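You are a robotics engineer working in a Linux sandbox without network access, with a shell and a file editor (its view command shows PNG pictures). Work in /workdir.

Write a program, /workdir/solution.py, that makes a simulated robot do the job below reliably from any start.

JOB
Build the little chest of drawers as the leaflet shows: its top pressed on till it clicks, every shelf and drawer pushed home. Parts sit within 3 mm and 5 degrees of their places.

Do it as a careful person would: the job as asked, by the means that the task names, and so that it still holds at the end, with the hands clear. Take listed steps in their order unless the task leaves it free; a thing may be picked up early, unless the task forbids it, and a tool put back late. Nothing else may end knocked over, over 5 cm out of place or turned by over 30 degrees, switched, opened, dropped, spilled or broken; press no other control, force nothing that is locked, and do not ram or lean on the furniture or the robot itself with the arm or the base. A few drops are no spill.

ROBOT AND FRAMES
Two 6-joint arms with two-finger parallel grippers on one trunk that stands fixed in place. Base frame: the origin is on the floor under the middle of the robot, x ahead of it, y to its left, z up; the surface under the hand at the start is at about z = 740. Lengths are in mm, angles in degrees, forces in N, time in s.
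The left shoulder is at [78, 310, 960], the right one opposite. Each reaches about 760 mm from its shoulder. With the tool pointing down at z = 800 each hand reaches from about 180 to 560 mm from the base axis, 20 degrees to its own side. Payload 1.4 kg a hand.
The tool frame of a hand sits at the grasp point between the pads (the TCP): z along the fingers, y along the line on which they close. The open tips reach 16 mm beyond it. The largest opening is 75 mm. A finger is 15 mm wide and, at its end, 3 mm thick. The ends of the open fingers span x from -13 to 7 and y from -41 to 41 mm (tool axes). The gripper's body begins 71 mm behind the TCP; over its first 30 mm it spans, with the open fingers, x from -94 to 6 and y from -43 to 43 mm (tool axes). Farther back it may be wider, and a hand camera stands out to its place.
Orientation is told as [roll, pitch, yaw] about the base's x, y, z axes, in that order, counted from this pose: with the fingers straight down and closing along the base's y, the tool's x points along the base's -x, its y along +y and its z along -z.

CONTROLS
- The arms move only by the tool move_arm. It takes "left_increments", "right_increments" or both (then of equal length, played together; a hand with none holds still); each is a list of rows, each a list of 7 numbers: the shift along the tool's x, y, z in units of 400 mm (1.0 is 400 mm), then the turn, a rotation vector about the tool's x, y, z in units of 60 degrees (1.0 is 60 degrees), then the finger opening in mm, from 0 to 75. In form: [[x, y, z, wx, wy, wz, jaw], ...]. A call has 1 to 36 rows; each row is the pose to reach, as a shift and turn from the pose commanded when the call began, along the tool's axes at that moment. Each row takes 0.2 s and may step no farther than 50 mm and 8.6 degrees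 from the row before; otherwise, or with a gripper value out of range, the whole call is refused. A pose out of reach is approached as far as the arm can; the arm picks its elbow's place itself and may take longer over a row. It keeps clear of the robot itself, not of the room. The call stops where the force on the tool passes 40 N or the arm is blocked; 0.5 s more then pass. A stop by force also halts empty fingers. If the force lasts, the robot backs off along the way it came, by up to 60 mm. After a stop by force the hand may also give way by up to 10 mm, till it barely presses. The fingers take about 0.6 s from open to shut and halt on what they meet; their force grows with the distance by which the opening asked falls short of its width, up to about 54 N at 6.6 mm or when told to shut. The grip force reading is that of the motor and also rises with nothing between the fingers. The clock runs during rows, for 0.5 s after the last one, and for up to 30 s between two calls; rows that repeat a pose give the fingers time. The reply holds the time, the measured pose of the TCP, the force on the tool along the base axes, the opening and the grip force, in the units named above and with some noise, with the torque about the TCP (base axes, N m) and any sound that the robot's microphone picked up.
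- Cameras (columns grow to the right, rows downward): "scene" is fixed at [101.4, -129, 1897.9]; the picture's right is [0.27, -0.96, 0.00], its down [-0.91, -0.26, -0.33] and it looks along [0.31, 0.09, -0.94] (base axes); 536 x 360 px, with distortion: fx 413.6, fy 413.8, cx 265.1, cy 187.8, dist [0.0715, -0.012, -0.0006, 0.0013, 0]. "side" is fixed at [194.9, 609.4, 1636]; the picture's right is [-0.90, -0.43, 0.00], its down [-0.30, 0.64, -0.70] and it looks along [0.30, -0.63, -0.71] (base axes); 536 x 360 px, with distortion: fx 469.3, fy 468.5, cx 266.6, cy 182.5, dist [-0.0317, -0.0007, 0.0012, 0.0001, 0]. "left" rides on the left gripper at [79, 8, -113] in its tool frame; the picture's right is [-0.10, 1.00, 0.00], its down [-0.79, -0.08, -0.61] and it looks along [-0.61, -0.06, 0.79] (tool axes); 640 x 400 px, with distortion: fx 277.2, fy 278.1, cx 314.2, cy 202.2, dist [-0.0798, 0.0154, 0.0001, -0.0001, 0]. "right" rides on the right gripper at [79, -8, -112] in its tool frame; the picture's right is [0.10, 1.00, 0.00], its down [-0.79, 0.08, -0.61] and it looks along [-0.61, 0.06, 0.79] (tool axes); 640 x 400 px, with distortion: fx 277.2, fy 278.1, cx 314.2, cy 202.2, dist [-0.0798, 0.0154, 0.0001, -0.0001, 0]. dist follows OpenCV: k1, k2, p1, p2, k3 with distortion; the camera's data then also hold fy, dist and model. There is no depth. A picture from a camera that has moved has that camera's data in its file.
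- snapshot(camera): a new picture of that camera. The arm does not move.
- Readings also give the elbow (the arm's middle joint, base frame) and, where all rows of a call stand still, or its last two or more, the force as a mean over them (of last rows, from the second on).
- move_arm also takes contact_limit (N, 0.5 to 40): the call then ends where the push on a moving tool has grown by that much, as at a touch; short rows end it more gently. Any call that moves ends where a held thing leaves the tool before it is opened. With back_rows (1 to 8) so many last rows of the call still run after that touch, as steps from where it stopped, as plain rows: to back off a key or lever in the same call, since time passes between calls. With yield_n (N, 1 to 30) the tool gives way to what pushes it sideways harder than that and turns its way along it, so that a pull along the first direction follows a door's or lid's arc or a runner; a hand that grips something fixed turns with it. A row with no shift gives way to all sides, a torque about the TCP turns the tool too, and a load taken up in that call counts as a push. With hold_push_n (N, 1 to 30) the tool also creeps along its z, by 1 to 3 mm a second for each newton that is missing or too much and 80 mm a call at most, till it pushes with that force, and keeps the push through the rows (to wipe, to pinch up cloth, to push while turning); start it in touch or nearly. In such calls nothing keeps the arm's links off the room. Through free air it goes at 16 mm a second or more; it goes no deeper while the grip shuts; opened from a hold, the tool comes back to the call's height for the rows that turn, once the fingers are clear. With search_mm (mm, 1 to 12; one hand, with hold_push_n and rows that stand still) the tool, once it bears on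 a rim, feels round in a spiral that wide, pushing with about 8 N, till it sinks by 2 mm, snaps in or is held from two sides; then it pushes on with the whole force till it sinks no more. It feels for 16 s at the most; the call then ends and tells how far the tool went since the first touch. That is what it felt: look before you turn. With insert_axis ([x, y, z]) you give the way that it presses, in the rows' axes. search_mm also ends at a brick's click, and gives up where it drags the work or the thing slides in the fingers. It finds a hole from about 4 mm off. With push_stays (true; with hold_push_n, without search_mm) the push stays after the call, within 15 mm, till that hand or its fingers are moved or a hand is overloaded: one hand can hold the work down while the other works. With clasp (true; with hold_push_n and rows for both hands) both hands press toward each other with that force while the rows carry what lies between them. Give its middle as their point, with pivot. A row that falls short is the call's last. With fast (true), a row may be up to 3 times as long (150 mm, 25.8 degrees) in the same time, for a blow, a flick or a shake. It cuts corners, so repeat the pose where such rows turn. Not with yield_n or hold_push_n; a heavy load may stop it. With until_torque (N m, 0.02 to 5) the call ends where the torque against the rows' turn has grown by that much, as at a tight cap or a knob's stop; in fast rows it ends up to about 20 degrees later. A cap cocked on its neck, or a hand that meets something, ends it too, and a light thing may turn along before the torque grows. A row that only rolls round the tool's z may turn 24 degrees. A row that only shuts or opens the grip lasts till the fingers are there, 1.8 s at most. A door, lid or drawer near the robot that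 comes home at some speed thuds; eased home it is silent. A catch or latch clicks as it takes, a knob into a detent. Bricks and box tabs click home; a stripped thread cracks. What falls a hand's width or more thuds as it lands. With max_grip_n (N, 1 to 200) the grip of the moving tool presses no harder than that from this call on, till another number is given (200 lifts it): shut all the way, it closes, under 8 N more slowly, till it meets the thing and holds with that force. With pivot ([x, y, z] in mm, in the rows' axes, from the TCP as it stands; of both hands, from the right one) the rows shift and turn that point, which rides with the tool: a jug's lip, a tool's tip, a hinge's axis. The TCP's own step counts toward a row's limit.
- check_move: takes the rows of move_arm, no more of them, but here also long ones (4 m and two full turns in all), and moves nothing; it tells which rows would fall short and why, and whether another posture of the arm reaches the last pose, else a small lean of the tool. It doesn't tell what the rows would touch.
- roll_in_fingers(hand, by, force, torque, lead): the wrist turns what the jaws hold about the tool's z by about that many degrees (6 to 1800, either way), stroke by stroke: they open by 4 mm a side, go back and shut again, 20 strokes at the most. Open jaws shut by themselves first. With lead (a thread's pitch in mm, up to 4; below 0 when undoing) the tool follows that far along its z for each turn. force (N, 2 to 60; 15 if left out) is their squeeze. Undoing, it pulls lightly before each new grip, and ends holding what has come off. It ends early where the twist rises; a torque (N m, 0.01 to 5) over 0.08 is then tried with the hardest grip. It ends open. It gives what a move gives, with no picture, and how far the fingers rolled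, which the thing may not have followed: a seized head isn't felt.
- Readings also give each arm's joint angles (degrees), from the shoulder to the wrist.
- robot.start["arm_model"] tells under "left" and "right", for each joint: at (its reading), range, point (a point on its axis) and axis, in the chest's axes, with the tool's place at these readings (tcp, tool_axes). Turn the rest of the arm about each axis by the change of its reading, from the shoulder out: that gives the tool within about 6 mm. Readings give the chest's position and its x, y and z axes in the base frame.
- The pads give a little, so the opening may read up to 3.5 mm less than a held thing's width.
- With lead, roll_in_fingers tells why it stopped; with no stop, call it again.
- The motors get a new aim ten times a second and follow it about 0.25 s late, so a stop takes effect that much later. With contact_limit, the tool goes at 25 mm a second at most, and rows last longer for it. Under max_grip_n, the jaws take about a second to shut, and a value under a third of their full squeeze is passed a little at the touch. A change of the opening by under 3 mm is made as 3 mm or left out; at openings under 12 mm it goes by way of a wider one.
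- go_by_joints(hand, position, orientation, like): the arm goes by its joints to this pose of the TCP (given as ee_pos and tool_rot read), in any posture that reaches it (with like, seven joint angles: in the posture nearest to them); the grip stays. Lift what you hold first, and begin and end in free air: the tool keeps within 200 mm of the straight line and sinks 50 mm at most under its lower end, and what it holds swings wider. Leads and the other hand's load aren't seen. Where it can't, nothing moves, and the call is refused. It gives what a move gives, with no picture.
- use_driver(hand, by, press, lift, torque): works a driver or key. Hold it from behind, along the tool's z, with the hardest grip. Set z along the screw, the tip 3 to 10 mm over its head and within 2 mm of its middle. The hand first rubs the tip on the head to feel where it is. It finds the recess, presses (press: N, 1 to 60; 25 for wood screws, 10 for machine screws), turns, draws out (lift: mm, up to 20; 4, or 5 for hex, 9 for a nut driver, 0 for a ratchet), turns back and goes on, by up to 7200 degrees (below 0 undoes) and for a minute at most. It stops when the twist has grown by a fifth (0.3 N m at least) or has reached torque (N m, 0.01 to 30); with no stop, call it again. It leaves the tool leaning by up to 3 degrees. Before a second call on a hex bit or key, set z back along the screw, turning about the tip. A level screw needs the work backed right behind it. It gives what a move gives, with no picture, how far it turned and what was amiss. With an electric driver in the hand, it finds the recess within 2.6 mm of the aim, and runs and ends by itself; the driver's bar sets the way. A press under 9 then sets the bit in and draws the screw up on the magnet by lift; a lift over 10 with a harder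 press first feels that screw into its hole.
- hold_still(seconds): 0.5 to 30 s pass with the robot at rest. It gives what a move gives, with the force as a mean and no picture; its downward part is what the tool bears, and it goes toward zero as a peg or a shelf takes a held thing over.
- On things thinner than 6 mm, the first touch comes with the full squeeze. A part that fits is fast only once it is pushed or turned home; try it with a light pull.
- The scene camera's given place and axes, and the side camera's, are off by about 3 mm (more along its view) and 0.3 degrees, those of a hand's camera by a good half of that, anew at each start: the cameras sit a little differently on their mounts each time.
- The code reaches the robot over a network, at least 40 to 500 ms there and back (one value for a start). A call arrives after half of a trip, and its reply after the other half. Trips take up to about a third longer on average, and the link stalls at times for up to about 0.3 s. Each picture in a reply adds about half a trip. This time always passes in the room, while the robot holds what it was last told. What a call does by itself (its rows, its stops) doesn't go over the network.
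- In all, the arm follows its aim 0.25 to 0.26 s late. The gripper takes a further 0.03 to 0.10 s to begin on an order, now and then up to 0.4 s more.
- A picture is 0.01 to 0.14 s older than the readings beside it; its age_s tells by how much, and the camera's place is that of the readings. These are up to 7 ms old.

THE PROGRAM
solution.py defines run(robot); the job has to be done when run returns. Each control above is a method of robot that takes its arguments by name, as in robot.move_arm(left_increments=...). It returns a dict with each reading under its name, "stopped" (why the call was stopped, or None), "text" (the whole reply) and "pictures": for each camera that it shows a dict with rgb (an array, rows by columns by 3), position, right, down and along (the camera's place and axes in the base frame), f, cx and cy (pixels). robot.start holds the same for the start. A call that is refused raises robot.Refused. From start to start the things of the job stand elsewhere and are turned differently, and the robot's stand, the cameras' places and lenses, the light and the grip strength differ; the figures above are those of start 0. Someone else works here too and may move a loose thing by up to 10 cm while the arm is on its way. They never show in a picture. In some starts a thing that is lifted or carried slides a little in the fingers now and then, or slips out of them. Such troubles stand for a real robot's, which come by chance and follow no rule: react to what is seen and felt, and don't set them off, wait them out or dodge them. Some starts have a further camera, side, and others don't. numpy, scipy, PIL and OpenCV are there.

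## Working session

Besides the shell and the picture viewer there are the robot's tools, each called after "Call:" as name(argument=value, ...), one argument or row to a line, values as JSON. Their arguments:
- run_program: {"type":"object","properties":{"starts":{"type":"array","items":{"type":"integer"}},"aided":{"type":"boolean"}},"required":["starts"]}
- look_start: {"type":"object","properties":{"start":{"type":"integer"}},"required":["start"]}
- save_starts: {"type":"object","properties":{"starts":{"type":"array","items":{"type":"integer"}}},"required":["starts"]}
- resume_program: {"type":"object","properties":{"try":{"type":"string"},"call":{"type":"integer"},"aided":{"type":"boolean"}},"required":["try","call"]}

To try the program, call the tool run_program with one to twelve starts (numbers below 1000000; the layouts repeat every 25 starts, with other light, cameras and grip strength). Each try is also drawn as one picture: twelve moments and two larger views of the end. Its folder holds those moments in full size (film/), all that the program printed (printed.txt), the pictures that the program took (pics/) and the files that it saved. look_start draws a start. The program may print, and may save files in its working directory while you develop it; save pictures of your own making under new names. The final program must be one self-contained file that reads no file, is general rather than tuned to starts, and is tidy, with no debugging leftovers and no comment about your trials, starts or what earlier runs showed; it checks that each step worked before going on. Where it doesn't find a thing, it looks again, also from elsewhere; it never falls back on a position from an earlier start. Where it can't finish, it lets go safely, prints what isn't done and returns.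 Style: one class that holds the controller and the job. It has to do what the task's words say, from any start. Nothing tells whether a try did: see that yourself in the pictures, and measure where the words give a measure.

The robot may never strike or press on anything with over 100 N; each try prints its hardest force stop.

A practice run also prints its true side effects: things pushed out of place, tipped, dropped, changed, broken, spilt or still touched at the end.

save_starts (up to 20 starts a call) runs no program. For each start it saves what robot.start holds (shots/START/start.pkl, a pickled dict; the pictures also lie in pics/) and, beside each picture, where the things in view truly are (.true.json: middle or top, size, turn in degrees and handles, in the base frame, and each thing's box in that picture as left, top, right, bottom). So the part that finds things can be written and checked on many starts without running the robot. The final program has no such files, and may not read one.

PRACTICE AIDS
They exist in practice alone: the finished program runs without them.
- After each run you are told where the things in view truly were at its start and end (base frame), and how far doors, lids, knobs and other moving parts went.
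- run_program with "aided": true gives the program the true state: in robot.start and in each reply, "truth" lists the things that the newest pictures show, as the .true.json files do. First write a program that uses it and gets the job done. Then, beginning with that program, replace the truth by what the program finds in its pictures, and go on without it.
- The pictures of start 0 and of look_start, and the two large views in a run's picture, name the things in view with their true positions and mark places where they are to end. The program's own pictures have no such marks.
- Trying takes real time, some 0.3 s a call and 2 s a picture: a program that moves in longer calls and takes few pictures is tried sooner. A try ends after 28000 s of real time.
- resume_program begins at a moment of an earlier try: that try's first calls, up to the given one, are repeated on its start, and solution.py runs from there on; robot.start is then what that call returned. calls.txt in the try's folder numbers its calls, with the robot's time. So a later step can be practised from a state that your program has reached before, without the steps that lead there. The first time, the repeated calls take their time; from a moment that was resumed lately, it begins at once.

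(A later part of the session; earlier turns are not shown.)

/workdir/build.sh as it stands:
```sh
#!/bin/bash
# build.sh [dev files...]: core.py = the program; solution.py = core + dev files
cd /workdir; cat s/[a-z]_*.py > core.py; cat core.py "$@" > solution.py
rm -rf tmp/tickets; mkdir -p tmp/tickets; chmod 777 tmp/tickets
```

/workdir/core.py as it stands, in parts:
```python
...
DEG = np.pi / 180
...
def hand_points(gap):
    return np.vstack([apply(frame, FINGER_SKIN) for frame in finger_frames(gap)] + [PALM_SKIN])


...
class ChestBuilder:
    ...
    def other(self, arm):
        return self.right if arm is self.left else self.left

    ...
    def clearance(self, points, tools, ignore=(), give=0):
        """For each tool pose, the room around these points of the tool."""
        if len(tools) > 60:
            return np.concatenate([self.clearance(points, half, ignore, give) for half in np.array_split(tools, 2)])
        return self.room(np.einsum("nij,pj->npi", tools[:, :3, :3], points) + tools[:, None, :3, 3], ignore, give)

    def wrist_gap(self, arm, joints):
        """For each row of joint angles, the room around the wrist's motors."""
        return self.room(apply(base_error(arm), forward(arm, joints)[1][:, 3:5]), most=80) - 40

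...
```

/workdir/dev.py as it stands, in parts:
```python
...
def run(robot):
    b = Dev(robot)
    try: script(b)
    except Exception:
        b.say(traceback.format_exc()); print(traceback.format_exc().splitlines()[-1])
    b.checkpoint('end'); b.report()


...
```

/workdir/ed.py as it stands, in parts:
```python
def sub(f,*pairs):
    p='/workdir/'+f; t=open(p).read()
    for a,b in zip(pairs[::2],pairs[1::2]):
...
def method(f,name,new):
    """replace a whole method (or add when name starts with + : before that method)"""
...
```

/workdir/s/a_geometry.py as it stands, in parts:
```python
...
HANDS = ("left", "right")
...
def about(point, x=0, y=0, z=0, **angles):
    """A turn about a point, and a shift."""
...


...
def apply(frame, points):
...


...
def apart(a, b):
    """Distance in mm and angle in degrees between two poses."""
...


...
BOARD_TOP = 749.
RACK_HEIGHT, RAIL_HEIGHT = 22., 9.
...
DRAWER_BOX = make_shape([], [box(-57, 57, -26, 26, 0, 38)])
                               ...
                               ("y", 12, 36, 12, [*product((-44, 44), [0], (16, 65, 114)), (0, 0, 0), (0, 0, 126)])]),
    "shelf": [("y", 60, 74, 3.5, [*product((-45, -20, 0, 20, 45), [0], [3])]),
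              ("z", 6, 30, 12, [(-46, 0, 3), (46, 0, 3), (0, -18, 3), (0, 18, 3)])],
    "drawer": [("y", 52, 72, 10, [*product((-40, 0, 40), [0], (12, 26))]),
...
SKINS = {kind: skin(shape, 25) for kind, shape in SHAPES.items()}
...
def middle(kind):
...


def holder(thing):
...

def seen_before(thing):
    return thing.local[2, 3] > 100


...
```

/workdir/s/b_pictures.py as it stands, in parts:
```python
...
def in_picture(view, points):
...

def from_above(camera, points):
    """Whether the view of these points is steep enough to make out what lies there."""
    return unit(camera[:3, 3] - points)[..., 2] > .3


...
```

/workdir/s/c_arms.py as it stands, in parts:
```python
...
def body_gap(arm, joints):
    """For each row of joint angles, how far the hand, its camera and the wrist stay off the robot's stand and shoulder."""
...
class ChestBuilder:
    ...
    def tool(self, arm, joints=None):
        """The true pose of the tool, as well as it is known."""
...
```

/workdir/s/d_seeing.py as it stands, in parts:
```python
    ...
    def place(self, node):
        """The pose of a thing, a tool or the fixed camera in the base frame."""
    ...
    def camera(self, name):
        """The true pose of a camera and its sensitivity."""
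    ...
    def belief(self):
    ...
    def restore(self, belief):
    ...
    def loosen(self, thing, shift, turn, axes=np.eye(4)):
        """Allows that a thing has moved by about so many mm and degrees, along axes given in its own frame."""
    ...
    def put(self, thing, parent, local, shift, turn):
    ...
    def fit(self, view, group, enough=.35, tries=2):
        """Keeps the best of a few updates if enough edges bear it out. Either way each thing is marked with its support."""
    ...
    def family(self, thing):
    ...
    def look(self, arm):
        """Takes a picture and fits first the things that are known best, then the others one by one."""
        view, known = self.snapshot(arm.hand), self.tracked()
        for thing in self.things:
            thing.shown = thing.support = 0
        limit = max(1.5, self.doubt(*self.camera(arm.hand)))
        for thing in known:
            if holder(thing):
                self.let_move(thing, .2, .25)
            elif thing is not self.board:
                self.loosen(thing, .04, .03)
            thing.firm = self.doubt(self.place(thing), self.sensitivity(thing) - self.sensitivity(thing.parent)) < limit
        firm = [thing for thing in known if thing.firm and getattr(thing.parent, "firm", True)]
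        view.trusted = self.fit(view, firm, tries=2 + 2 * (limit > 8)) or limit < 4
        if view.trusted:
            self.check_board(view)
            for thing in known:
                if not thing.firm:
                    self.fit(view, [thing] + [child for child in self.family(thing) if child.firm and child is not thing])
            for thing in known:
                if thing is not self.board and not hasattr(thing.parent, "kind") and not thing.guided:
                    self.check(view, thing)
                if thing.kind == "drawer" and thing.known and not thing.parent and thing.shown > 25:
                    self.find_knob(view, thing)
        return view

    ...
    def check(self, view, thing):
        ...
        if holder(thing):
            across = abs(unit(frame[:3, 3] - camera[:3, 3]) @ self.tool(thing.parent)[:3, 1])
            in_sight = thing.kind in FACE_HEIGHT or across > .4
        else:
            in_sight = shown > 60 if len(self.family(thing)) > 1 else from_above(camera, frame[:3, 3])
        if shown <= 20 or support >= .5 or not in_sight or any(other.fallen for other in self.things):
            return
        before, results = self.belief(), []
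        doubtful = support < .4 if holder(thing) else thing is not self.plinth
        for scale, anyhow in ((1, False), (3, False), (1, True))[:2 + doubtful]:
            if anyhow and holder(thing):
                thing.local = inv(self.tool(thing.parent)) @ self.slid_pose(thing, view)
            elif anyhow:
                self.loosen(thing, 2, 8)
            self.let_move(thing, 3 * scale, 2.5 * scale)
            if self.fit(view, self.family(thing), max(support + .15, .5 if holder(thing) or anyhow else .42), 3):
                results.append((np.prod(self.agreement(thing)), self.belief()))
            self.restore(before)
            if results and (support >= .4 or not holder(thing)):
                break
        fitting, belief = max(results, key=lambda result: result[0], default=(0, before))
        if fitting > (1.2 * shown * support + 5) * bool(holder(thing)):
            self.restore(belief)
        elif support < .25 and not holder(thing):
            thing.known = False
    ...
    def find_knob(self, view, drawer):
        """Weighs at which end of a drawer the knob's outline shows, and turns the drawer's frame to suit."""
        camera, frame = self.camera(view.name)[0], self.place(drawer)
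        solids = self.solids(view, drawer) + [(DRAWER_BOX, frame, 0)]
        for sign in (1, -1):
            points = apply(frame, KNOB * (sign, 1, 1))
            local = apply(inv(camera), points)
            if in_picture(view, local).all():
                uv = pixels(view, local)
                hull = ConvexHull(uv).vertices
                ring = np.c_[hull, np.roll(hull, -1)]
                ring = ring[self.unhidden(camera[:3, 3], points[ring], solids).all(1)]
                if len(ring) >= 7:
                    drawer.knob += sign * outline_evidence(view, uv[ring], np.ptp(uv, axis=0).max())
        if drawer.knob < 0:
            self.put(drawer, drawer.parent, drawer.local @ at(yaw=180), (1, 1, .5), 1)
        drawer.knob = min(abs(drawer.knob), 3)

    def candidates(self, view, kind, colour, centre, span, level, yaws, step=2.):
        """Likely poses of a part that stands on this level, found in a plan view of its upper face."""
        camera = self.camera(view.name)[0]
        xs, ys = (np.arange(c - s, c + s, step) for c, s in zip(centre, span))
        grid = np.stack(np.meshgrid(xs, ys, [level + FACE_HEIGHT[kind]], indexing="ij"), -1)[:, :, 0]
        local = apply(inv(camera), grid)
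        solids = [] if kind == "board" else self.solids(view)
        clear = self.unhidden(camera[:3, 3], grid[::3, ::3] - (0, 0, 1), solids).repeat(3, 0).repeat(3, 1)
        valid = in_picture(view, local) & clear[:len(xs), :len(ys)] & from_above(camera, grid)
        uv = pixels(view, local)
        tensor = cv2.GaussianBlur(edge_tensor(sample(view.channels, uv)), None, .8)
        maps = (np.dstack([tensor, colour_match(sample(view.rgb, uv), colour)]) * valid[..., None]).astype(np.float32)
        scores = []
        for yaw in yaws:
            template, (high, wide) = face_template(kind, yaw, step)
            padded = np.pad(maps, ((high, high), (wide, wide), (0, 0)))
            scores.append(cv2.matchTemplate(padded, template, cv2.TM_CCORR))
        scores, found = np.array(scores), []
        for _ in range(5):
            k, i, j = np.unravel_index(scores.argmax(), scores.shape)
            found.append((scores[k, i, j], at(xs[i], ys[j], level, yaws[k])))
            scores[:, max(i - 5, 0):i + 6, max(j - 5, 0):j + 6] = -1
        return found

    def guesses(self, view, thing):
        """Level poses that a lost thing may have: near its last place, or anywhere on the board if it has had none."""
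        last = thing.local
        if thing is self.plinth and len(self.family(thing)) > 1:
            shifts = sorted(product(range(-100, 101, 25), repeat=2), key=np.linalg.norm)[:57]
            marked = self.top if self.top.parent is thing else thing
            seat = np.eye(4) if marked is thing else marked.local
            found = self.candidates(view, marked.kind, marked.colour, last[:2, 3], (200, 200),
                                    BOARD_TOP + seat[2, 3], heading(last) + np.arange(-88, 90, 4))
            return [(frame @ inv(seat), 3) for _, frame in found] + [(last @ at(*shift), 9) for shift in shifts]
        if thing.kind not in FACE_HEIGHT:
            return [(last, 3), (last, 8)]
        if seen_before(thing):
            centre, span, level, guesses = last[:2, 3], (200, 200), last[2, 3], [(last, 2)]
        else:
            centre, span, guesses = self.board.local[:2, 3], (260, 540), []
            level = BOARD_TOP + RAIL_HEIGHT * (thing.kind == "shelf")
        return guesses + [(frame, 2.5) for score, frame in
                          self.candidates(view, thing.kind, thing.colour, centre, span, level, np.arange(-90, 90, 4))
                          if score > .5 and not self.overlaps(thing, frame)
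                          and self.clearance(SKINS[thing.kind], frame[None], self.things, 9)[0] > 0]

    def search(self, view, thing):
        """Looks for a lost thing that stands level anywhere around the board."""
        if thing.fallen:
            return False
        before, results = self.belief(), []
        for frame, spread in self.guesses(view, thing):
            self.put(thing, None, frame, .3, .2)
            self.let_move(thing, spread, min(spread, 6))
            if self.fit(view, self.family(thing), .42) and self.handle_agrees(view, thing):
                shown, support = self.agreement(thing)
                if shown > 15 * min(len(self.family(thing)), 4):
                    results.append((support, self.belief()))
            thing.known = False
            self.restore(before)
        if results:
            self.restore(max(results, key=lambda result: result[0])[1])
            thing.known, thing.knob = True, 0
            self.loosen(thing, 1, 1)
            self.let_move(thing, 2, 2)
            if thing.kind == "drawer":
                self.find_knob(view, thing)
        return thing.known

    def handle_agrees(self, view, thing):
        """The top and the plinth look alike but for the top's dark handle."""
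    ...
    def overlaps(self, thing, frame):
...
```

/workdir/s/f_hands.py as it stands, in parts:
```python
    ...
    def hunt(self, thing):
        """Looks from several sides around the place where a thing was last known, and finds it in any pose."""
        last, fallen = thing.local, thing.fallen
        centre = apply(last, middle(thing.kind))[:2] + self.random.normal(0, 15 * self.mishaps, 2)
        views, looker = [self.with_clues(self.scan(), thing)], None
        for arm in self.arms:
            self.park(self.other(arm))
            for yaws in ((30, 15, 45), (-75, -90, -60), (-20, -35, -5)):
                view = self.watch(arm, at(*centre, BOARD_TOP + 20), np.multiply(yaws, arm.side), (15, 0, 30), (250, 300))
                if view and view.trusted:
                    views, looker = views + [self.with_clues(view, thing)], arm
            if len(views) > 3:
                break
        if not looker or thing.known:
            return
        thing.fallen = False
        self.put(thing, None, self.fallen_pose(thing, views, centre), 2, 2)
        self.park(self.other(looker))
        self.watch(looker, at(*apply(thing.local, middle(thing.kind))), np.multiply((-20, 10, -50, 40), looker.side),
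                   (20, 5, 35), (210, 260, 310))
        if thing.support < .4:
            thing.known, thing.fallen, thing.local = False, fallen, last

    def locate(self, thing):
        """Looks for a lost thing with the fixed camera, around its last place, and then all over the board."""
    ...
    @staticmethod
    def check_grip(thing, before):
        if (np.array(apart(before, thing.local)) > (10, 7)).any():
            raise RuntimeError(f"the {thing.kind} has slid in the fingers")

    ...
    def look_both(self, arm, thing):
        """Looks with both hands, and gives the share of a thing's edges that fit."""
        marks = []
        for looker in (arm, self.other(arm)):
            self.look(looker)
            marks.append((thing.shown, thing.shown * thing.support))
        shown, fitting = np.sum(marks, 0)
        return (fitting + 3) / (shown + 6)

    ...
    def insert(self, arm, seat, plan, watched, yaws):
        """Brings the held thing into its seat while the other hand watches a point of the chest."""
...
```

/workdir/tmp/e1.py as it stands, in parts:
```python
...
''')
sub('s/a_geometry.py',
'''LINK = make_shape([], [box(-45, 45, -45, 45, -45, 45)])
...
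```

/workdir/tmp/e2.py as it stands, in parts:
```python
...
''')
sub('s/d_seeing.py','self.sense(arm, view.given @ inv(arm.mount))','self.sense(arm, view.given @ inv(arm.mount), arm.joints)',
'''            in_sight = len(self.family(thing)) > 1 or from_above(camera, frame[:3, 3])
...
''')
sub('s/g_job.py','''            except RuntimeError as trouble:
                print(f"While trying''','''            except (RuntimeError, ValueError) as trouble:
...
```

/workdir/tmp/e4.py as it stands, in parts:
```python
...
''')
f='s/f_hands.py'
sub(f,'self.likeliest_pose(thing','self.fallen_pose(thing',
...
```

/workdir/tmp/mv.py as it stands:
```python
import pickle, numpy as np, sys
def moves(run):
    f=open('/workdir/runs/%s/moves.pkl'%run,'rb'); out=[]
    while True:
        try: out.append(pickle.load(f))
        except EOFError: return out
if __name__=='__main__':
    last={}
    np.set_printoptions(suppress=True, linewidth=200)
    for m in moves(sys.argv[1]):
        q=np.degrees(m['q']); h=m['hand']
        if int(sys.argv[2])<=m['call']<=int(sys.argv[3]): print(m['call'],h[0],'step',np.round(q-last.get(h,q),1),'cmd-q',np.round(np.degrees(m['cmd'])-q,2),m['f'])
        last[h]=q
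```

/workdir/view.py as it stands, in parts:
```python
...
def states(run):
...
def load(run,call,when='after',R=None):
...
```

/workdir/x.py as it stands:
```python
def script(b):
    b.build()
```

View /workdir/tmp/a.png

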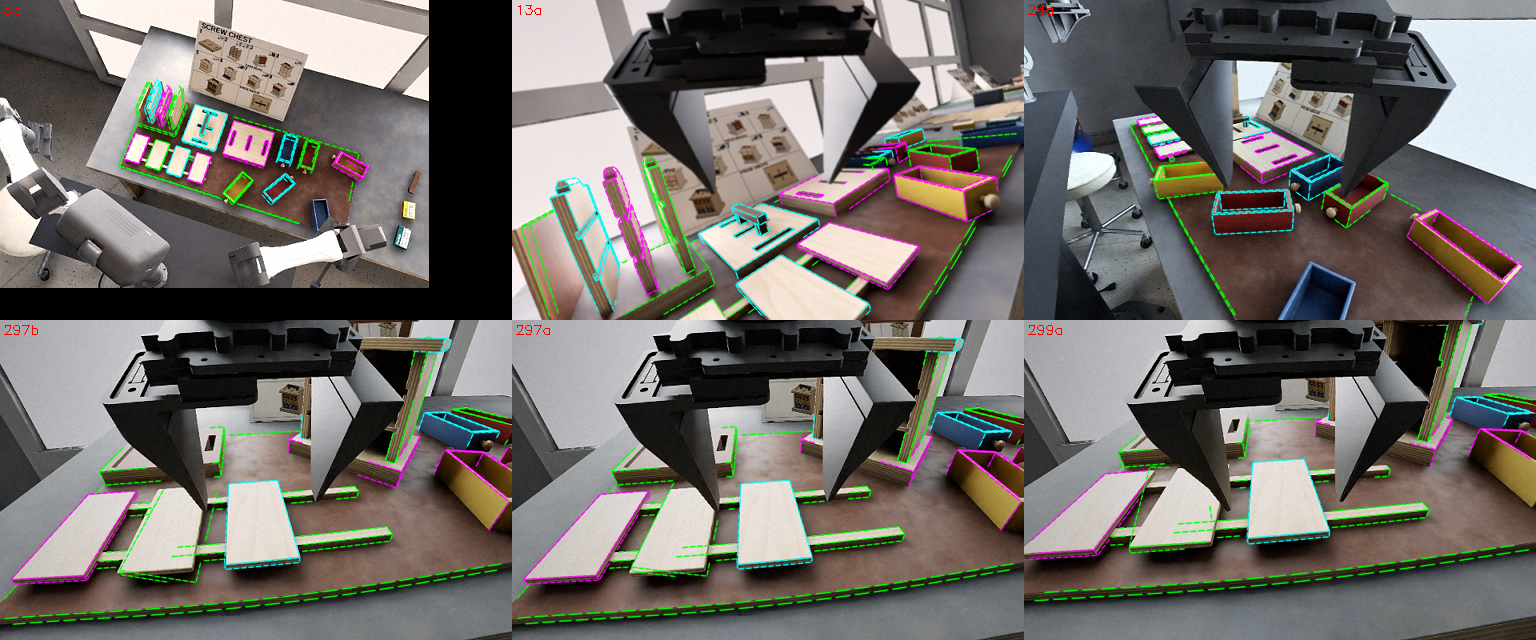

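```bash
cd /workdir; cat > tmp/e3.py <<'E'
from ed import *
sub('s/d_seeing.py',
'''        doubtful = support < .4 if holder(thing) else thing is not self.plinth
''','''        doubtful = support < .4 if holder(thing) else thing.kind == "drawer" and shown > 50
''',
'''            if self.fit(view, self.family(thing), max(support + .15, .5 if holder(thing) or anyhow else .42), 3):
''','''            if self.fit(view, self.family(thing), max(support + .15, .5 if holder(thing) else .55 if anyhow else .42), 3):
''',
'''                if thing.kind == "drawer" and thing.known and not thing.parent and thing.shown > 25:
                    self.find_knob(view, thing)
''','''                if thing in self.drawers and thing.known and thing.parent is not self.plinth and not thing.guided:
                    self.find_opening(view, thing)
                    self.find_knob(view, thing)
'''.replace('thing in self.drawers','thing.kind == "drawer"'),
'''        camera, frame = self.camera(view.name)[0], self.place(drawer)
        solids = self.solids(view, drawer) + [(DRAWER_BOX, frame, 0)]
        for sign in (1, -1):
''','''        camera, frame = self.camera(view.name)[0], self.place(drawer)
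        solids = self.solids(view, drawer) + [(DRAWER_BOX, frame, 0)]
        for sign in (1, -1) * int(drawer.shown > 25 and drawer.support > .4):
''',
'''        valid = in_picture(view, local) & clear[:len(xs), :len(ys)] & from_above(camera, grid)
''','''        valid = in_picture(view, local) & clear[:len(xs), :len(ys)] & from_above(camera, grid, .45)
''',
'''        if seen_before(thing):
            centre, span, level, guesses = last[:2, 3], (200, 200), last[2, 3], [(last, 2)]
        else:
            centre, span, guesses = self.board.local[:2, 3], (260, 540), []
            level = BOARD_TOP + RAIL_HEIGHT * (thing.kind == "shelf")
        return guesses + [(frame, 2.5) for score, frame in
                          self.candidates(view, thing.kind, thing.colour, centre, span, level, np.arange(-90, 90, 4))
                          if score > .5 and not self.overlaps(thing, frame)
                          and self.clearance(SKINS[thing.kind], frame[None], self.things, 9)[0] > 0]
''','''        regions = [(last[:2, 3], (200, 200), last[2, 3])] * seen_before(thing)
        if thing.kind == "drawer" or not regions:
            regions.append((self.board.local[:2, 3], (260, 540), BOARD_TOP + RAIL_HEIGHT * (thing.kind == "shelf")))
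        found = [guess for region in regions
                 for guess in self.candidates(view, thing.kind, thing.colour, *region, np.arange(-90, 90, 4))]
        return [(last, 2)] * seen_before(thing) + [
            (frame, 2.5) for score, frame in found if score > .5 and not self.overlaps(thing, frame)
            and self.clearance(SKINS[thing.kind], frame[None], self.things, 9)[0] > 0]
''',
'''        """Level poses that a lost thing may have: near its last place, or anywhere on the board if it has had none."""''',
'''        """Level poses that a lost thing may have: near its last place or, if new or told by its colour, anywhere."""''')
method('s/d_seeing.py','+find_knob','''
    def find_opening(self, view, drawer):
        """Turns a drawer's frame over if clearly more edges then fit. A closed face has no edges that would miss."""
        if drawer.shown > 40 and (drawer.support < .5 or self.place(drawer)[2, 2] < .7):
            before, needed = self.belief(), drawer.shown * (drawer.support - .3) + 6
            self.put(drawer, drawer.parent, drawer.local @ about(middle("drawer"), roll=180), 1, 1)
            if not self.fit(view, [drawer], .5) or drawer.shown * (drawer.support - .3) < needed:
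                self.restore(before)
''')
sub('s/b_pictures.py','''def from_above(camera, points):''','''def from_above(camera, points, steepness=.3):''','''[..., 2] > .3''','''[..., 2] > steepness''')
sub('s/a_geometry.py','''    return thing.local[2, 3] > 100''','''    return bool(thing.local[2, 3] > 100)''',
'''    "shelf": [("y", 60, 74, 3.5, [*product((-45, -20, 0, 20, 45), [0], [3])]),
''','''    "shelf": [*[("y", 60, opening, 3.5, [*product((-45, -20, 0, 20, 45), [0], [3])]) for opening in (74, 66)],
''')
sub('s/f_hands.py',
'''                if view and view.trusted:
                    views, looker''','''                if view and view.trusted and not thing.known and not self.search(view, thing):
                    views, looker''',
'''            if len(views) > 3:
                break
''','''            if len(views) > 3 or thing.known:
                break
''',
'''    def check_grip(thing, before):
        if (np.array(apart(before, thing.local)) > (10, 7)).any():
''','''    def check_grip(thing, before, leeway=(10, 7)):
        if holder(thing) and (np.array(apart(before, thing.local)) > leeway).any():
''',
'''        marks = []
        for looker in (arm, self.other(arm)):
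            self.look(looker)
            marks.append((thing.shown, thing.shown * thing.support))
''','''        marks, grip = [], thing.local
        for looker in (arm, self.other(arm)):
            self.look(looker)
            marks.append((thing.shown, thing.shown * thing.support))
        self.check_grip(thing, grip, (25, 20))
''')
sub('s/g_job.py','''            if thing.fallen:
                self.locate(thing)''','''            if thing.fallen or self.mishaps == 2:
                self.locate(thing)''')
E
PYTHONPATH=$PYTHONPATH:. python tmp/e3.py; ./build.sh dev.py x.py; ./lg.sh 029_start2065 622 640 170 | grep -v route | tail -22; cat > tmp/w6.py <<'E'
import sys; sys.path.insert(0,'/workdir')
from view import *
def rep(run,calls,k):
  R=states(run)
  for c in calls:
    try: b,v,s=load(run,c,'before',R)
    except IndexError: continue
    arm=b.arms[HANDS.index(v.name)]; b.snapshot=lambda n:v
    t=b.drawers[k]; T0=b.place(t); k0=t.knob; b.look(arm)
    if not t.known: b.search(v,t)
    T=b.place(t); print(run[-4:],c,t.known,t.shown,'%.2f'%t.support,apply(T,(0,0,19)).round(),'moved %.0f %.0f'%apart(T0,T),'knob %.1f>%.1f'%(k0,t.knob))
rep('029_start2071',[11,796,798,799,800,801,802,803,807,808,811,813,823,825],1)
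rep('029_start2066',[11,24,26],1)
E
python tmp/w6.py
```

```text
[622]   touch -30.1 [-30.0, -0.4, 7.2] seen -29.6
[623]   touch -10.1 [-10.1, -0.7, 3.4] seen -29.6
[624] look r  0.1 0.01 plint:33/78 top:78/60 right:61/59 divid:3/83 left:3/83 0.1s
[624]   touch -10.2 [-10.2, -0.6, 3.4] seen -10.2
[625]   touch 3.0 [2.7, -1.4, -1.0] seen -10.2
[626] look r  0.0 0.03 plint:32/76 top:80/61 right:62/59 divid:5/83 0.1s
[626]   touch 2.2 [1.9, -1.4, -1.0] seen 3.0
[628] look l  2.0 0.17 plint:44/70 top:18/35 right:20/66 divid:27/59 left:62/67 back:3/10 0.1s
[629] look r  0.1 0.01 plint:37/74 top:77/62 right:62/60 divid:11/83 left:5/83 0.1s
[629]   support y0 0.57
[629] PUSHED y0 14 [-0.1, 0.1, -0.1] chest moved 1.0 0.1
[629] CHECKPOINT s15 real 997 wait 847 cpu 109
[629] STEP slide a yellow drawer in
[629] grip l y1 w 4 1 [55.2, 0.0, 36.0] [0.0, -0.6, -0.8] at [351.6, -193.7, 747.9] 48.17 up [0.0, 0.0, 1.0]
[632] look l  0.8 0.03 plint:50/56 top:43/29 right:21/72 divid:55/48 left:62/59 0.1s
[633] settle l 1 err [0.1, -2.6, 2.2] [-0.3, -0.4, -0.0]
[634] look l  0.9 0.19 plint:48/57 top:31/30 right:11/62 divid:48/54 left:61/67 0.1s
[635] TROUBLE slide a yellow drawer in something holds the left arm up
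[636] grip l y1 w 4 1 [55.2, 0.0, 36.0] [0.0, -0.6, -0.8] at [351.6, -193.7, 747.9] 48.23 up [0.0, 0.0, 1.0]
[638] look l  1.4 0.18 plint:47/64 top:33/23 right:13/70 divid:45/51 left:62/59 0.5s
[639] settle l 1 err [-0.9, 1.6, -3.7] [0.0, 0.3, -0.0]
[640] look l  0.5 0.04 plint:48/69 top:30/33 right:12/55 divid:35/51 left:59/69 0.1s
2071 11 True 30 0.44 [ 496. -208.  768.] moved 922 1 knob 0.0>0.0
2071 796 True 72 0.61 [ 259. -501.  771.] moved 4 6 knob 3.0>1.0
2071 798 True 109 0.56 [ 261. -500.  769.] moved 40 179 knob 1.0>0.6
2071 800 True 133 0.74 [ 261. -502.  768.] moved 40 180 knob 0.7>2.4
2071 802 True 126 0.63 [ 260. -503.  768.] moved 40 180 knob 2.4>3.0
2071 811 True 46 0.80 [332.   6. 882.] moved 38 180 knob 3.0>3.0
2071 813 True 49 0.75 [331.   6. 882.] moved 38 180 knob 3.0>3.0
2071 823 True 56 0.57 [409.  70. 812.] moved 1 0 knob 3.0>3.0
2071 825 True 68 0.50 [427.  52. 799.] moved 0 0 knob 3.0>3.0
2066 11 False 0 0.00 [ 0.  0. 19.] moved 0 0 knob 0.0>0.0
2066 24 True 56 0.84 [ 342. -494.  768.] moved 307 23 knob 0.0>0.0
2066 26 True 113 0.80 [ 342. -494.  768.] moved 307 23 knob 0.0>1.3
```

```bash
cd /workdir; cat > tmp/e4.py <<'E'
from ed import *
sub('s/d_seeing.py',
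'''            if self.fit(view, self.family(thing), .42) and self.handle_agrees(view, thing):
''','''            fitted = self.fit(view, self.family(thing), .5 if thing.kind == "drawer" and view.name in HANDS else .42)
            if not fitted and thing.kind == "drawer" and thing.support > .25:
                self.loosen(thing, 2, 8)
                fitted = self.fit(view, [thing], .58, 3)
            if fitted and self.handle_agrees(view, thing):
''','''        """Looks for a lost thing that stands level anywhere around the board."""''','''        """Looks for a lost thing that stands level, or for a drawer also tilted."""''')
E
PYTHONPATH=$PYTHONPATH:. python tmp/e4.py; ./build.sh dev.py x.py; python tmp/w6.py | grep -E " (11|24) "; cat > tmp/w7.py <<'E'
import sys; sys.path.insert(0,'/workdir'); sys.path.insert(0,'/workdir/tmp')
from view import *
from mv import moves
run=sys.argv[1]; a,z=int(sys.argv[2]),int(sys.argv[3]); R=states(run)
c=max(s['call'] for s in R if s['call']<=a); b,v,s=load(run,c,R=R)
for m in moves(run):
    if a<=m['call']<=z:
        arm=b.arms[HANDS.index(m['hand'])]; T=b.tool(arm,m['q']); print(m['call'],m['hand'][0],(m['q']/DEG).round(),((m['cmd']-m['q'])/DEG).round(1),T[:3,3].round(),'cmd',(b.tool(arm,m['cmd'])[:3,3]-T[:3,3]).round(),m['f'],'room %.0f wrist %.0f body %.0f'%(b.clearance(hand_points(m['gap']),T[None])[0],b.wrist_gap(arm,m['q'][None])[0],body_gap(arm,m['q'][None])[0]))
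E
python tmp/w7.py 029_start2065 631 645; python view.py 029_start2065 3 0.8 634a 640a 645a
```

```text
2071 11 False 0 0.00 [-0. -0. 19.] moved 0 0 knob 0.0>0.0
2066 11 False 0 0.00 [ 0.  0. 19.] moved 0 0 knob 0.0>0.0
2066 24 True 56 0.84 [ 342. -494.  768.] moved 307 23 knob 0.0>0.0
631 l [55. 43. 82. 15. 96. 17.] [ 0.3  1.1 -0.7  0.5  0.7  0.6] [ 388. -155.  847.] cmd [-1. -0. -7.] [-3.4, 6.1, 0.5] room 13 wrist 40 body 97
633 l [55. 46. 84. 10. 96. 17.] [ 0.   0.3  0.1 -0.1 -0.2  0.1] [ 389. -155.  818.] cmd [-1.  0. -3.] [1.6, -1.3, 0.3] room 9 wrist 40 body 97
635 l [55. 47. 85.  3. 97. 17.] [-0.5  2.5  0.5  2.1 -1.3  0.1] [ 398. -168.  814.] cmd [ -9.  16. -32.] [-4.5, 2.6, 5.9] room 5 wrist 40 body 104
636 l [55. 44. 82. 15. 96. 17.] [-0.3 -1.  -0.4  0.6 -0.6 -0.2] [ 390. -154.  842.] cmd [ 2. -1. 11.] [4.0, -5.8, -3.5] room 10 wrist 40 body 98
637 l [55. 44. 82. 16. 96. 17.] [-0.4 -1.1  0.7  0.2 -0.6  0.2] [ 388. -151.  838.] cmd [0. 3. 6.] [2.7, -5.8, -1.4] room 13 wrist 40 body 96
639 l [55. 46. 85. 10. 96. 17.] [ 0.   0.1 -0.6  0.3  0.2  0. ] [ 389. -151.  813.] cmd [ 1. -2.  2.] [-0.9, 1.0, -0.8] room 8 wrist 40 body 97
641 l [55. 50. 86.  5. 96. 17.] [-0.2  0.2 -0.6  0.2 -0.3 -0.3] [ 388. -152.  783.] cmd [ 3. -1.  2.] [-0.6, 2.9, -0.7] room 5 wrist 38 body 95
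642 l [55. 50. 85.  6. 96. 17.] [-0.1 -0.   0.   0.1 -0.2 -0.1] [ 391. -154.  785.] cmd [ 0.  1. -0.] [-3.1, 3.8, 0.2] room 2 wrist 35 body 99
643 l [55. 50. 85.  6. 96. 17.] [-0.2  0.1  0.  -0.  -0.2 -0.1] [ 390. -154.  786.] cmd [ 1.  1. -1.] [-0.5, -0.5, -0.2] room -1 wrist 35 body 98
644 l [55. 46. 84. 12. 96. 17.] [-0.4 -0.9 -1.3  0.1 -0.3 -0.2] [ 389. -153.  820.] cmd [ 7. -6. 16.] [-0.5, -0.2, -3.5] room 11 wrist 40 body 97
645 l [ 32.  55.  62.  64.  47. -86.] [ 0.1  1.  -0.8  0.7 -0.9 -0.8] [420. -29. 823.] cmd [-3. -3. -3.] [-5.4, 4.0, 0.3] room 40 wrist 36 body 198Traceback (most recent call last):
  File "/workdir/view.py", line 23, in <module>
    m=c[-1] if c[-1] in 'abn' else 'a'; b,v,s=load(run,int(c.rstrip('abn')),'before' if m=='b' else 'after',R)
                                              ~~~~^^^^^^^^^^^^^^^^^^^^^^^^^^^^^^^^^^^^^^^^^^^^^^^^^^^^^^^^^^^^
  File "/workdir/view.py", line 9, in load
    d=glob.glob(f'runs/{run}*')[0]; R=R or states(run); k=[i for i,s in enumerate(R) if s['call']==call][-1]; s=R[k]
                                                          ~~~~~~~~~~~~~~~~~~~~~~~~~~~~~~~~~~~~~~~~~~~~~~^^^^
IndexError: list index out of range
```

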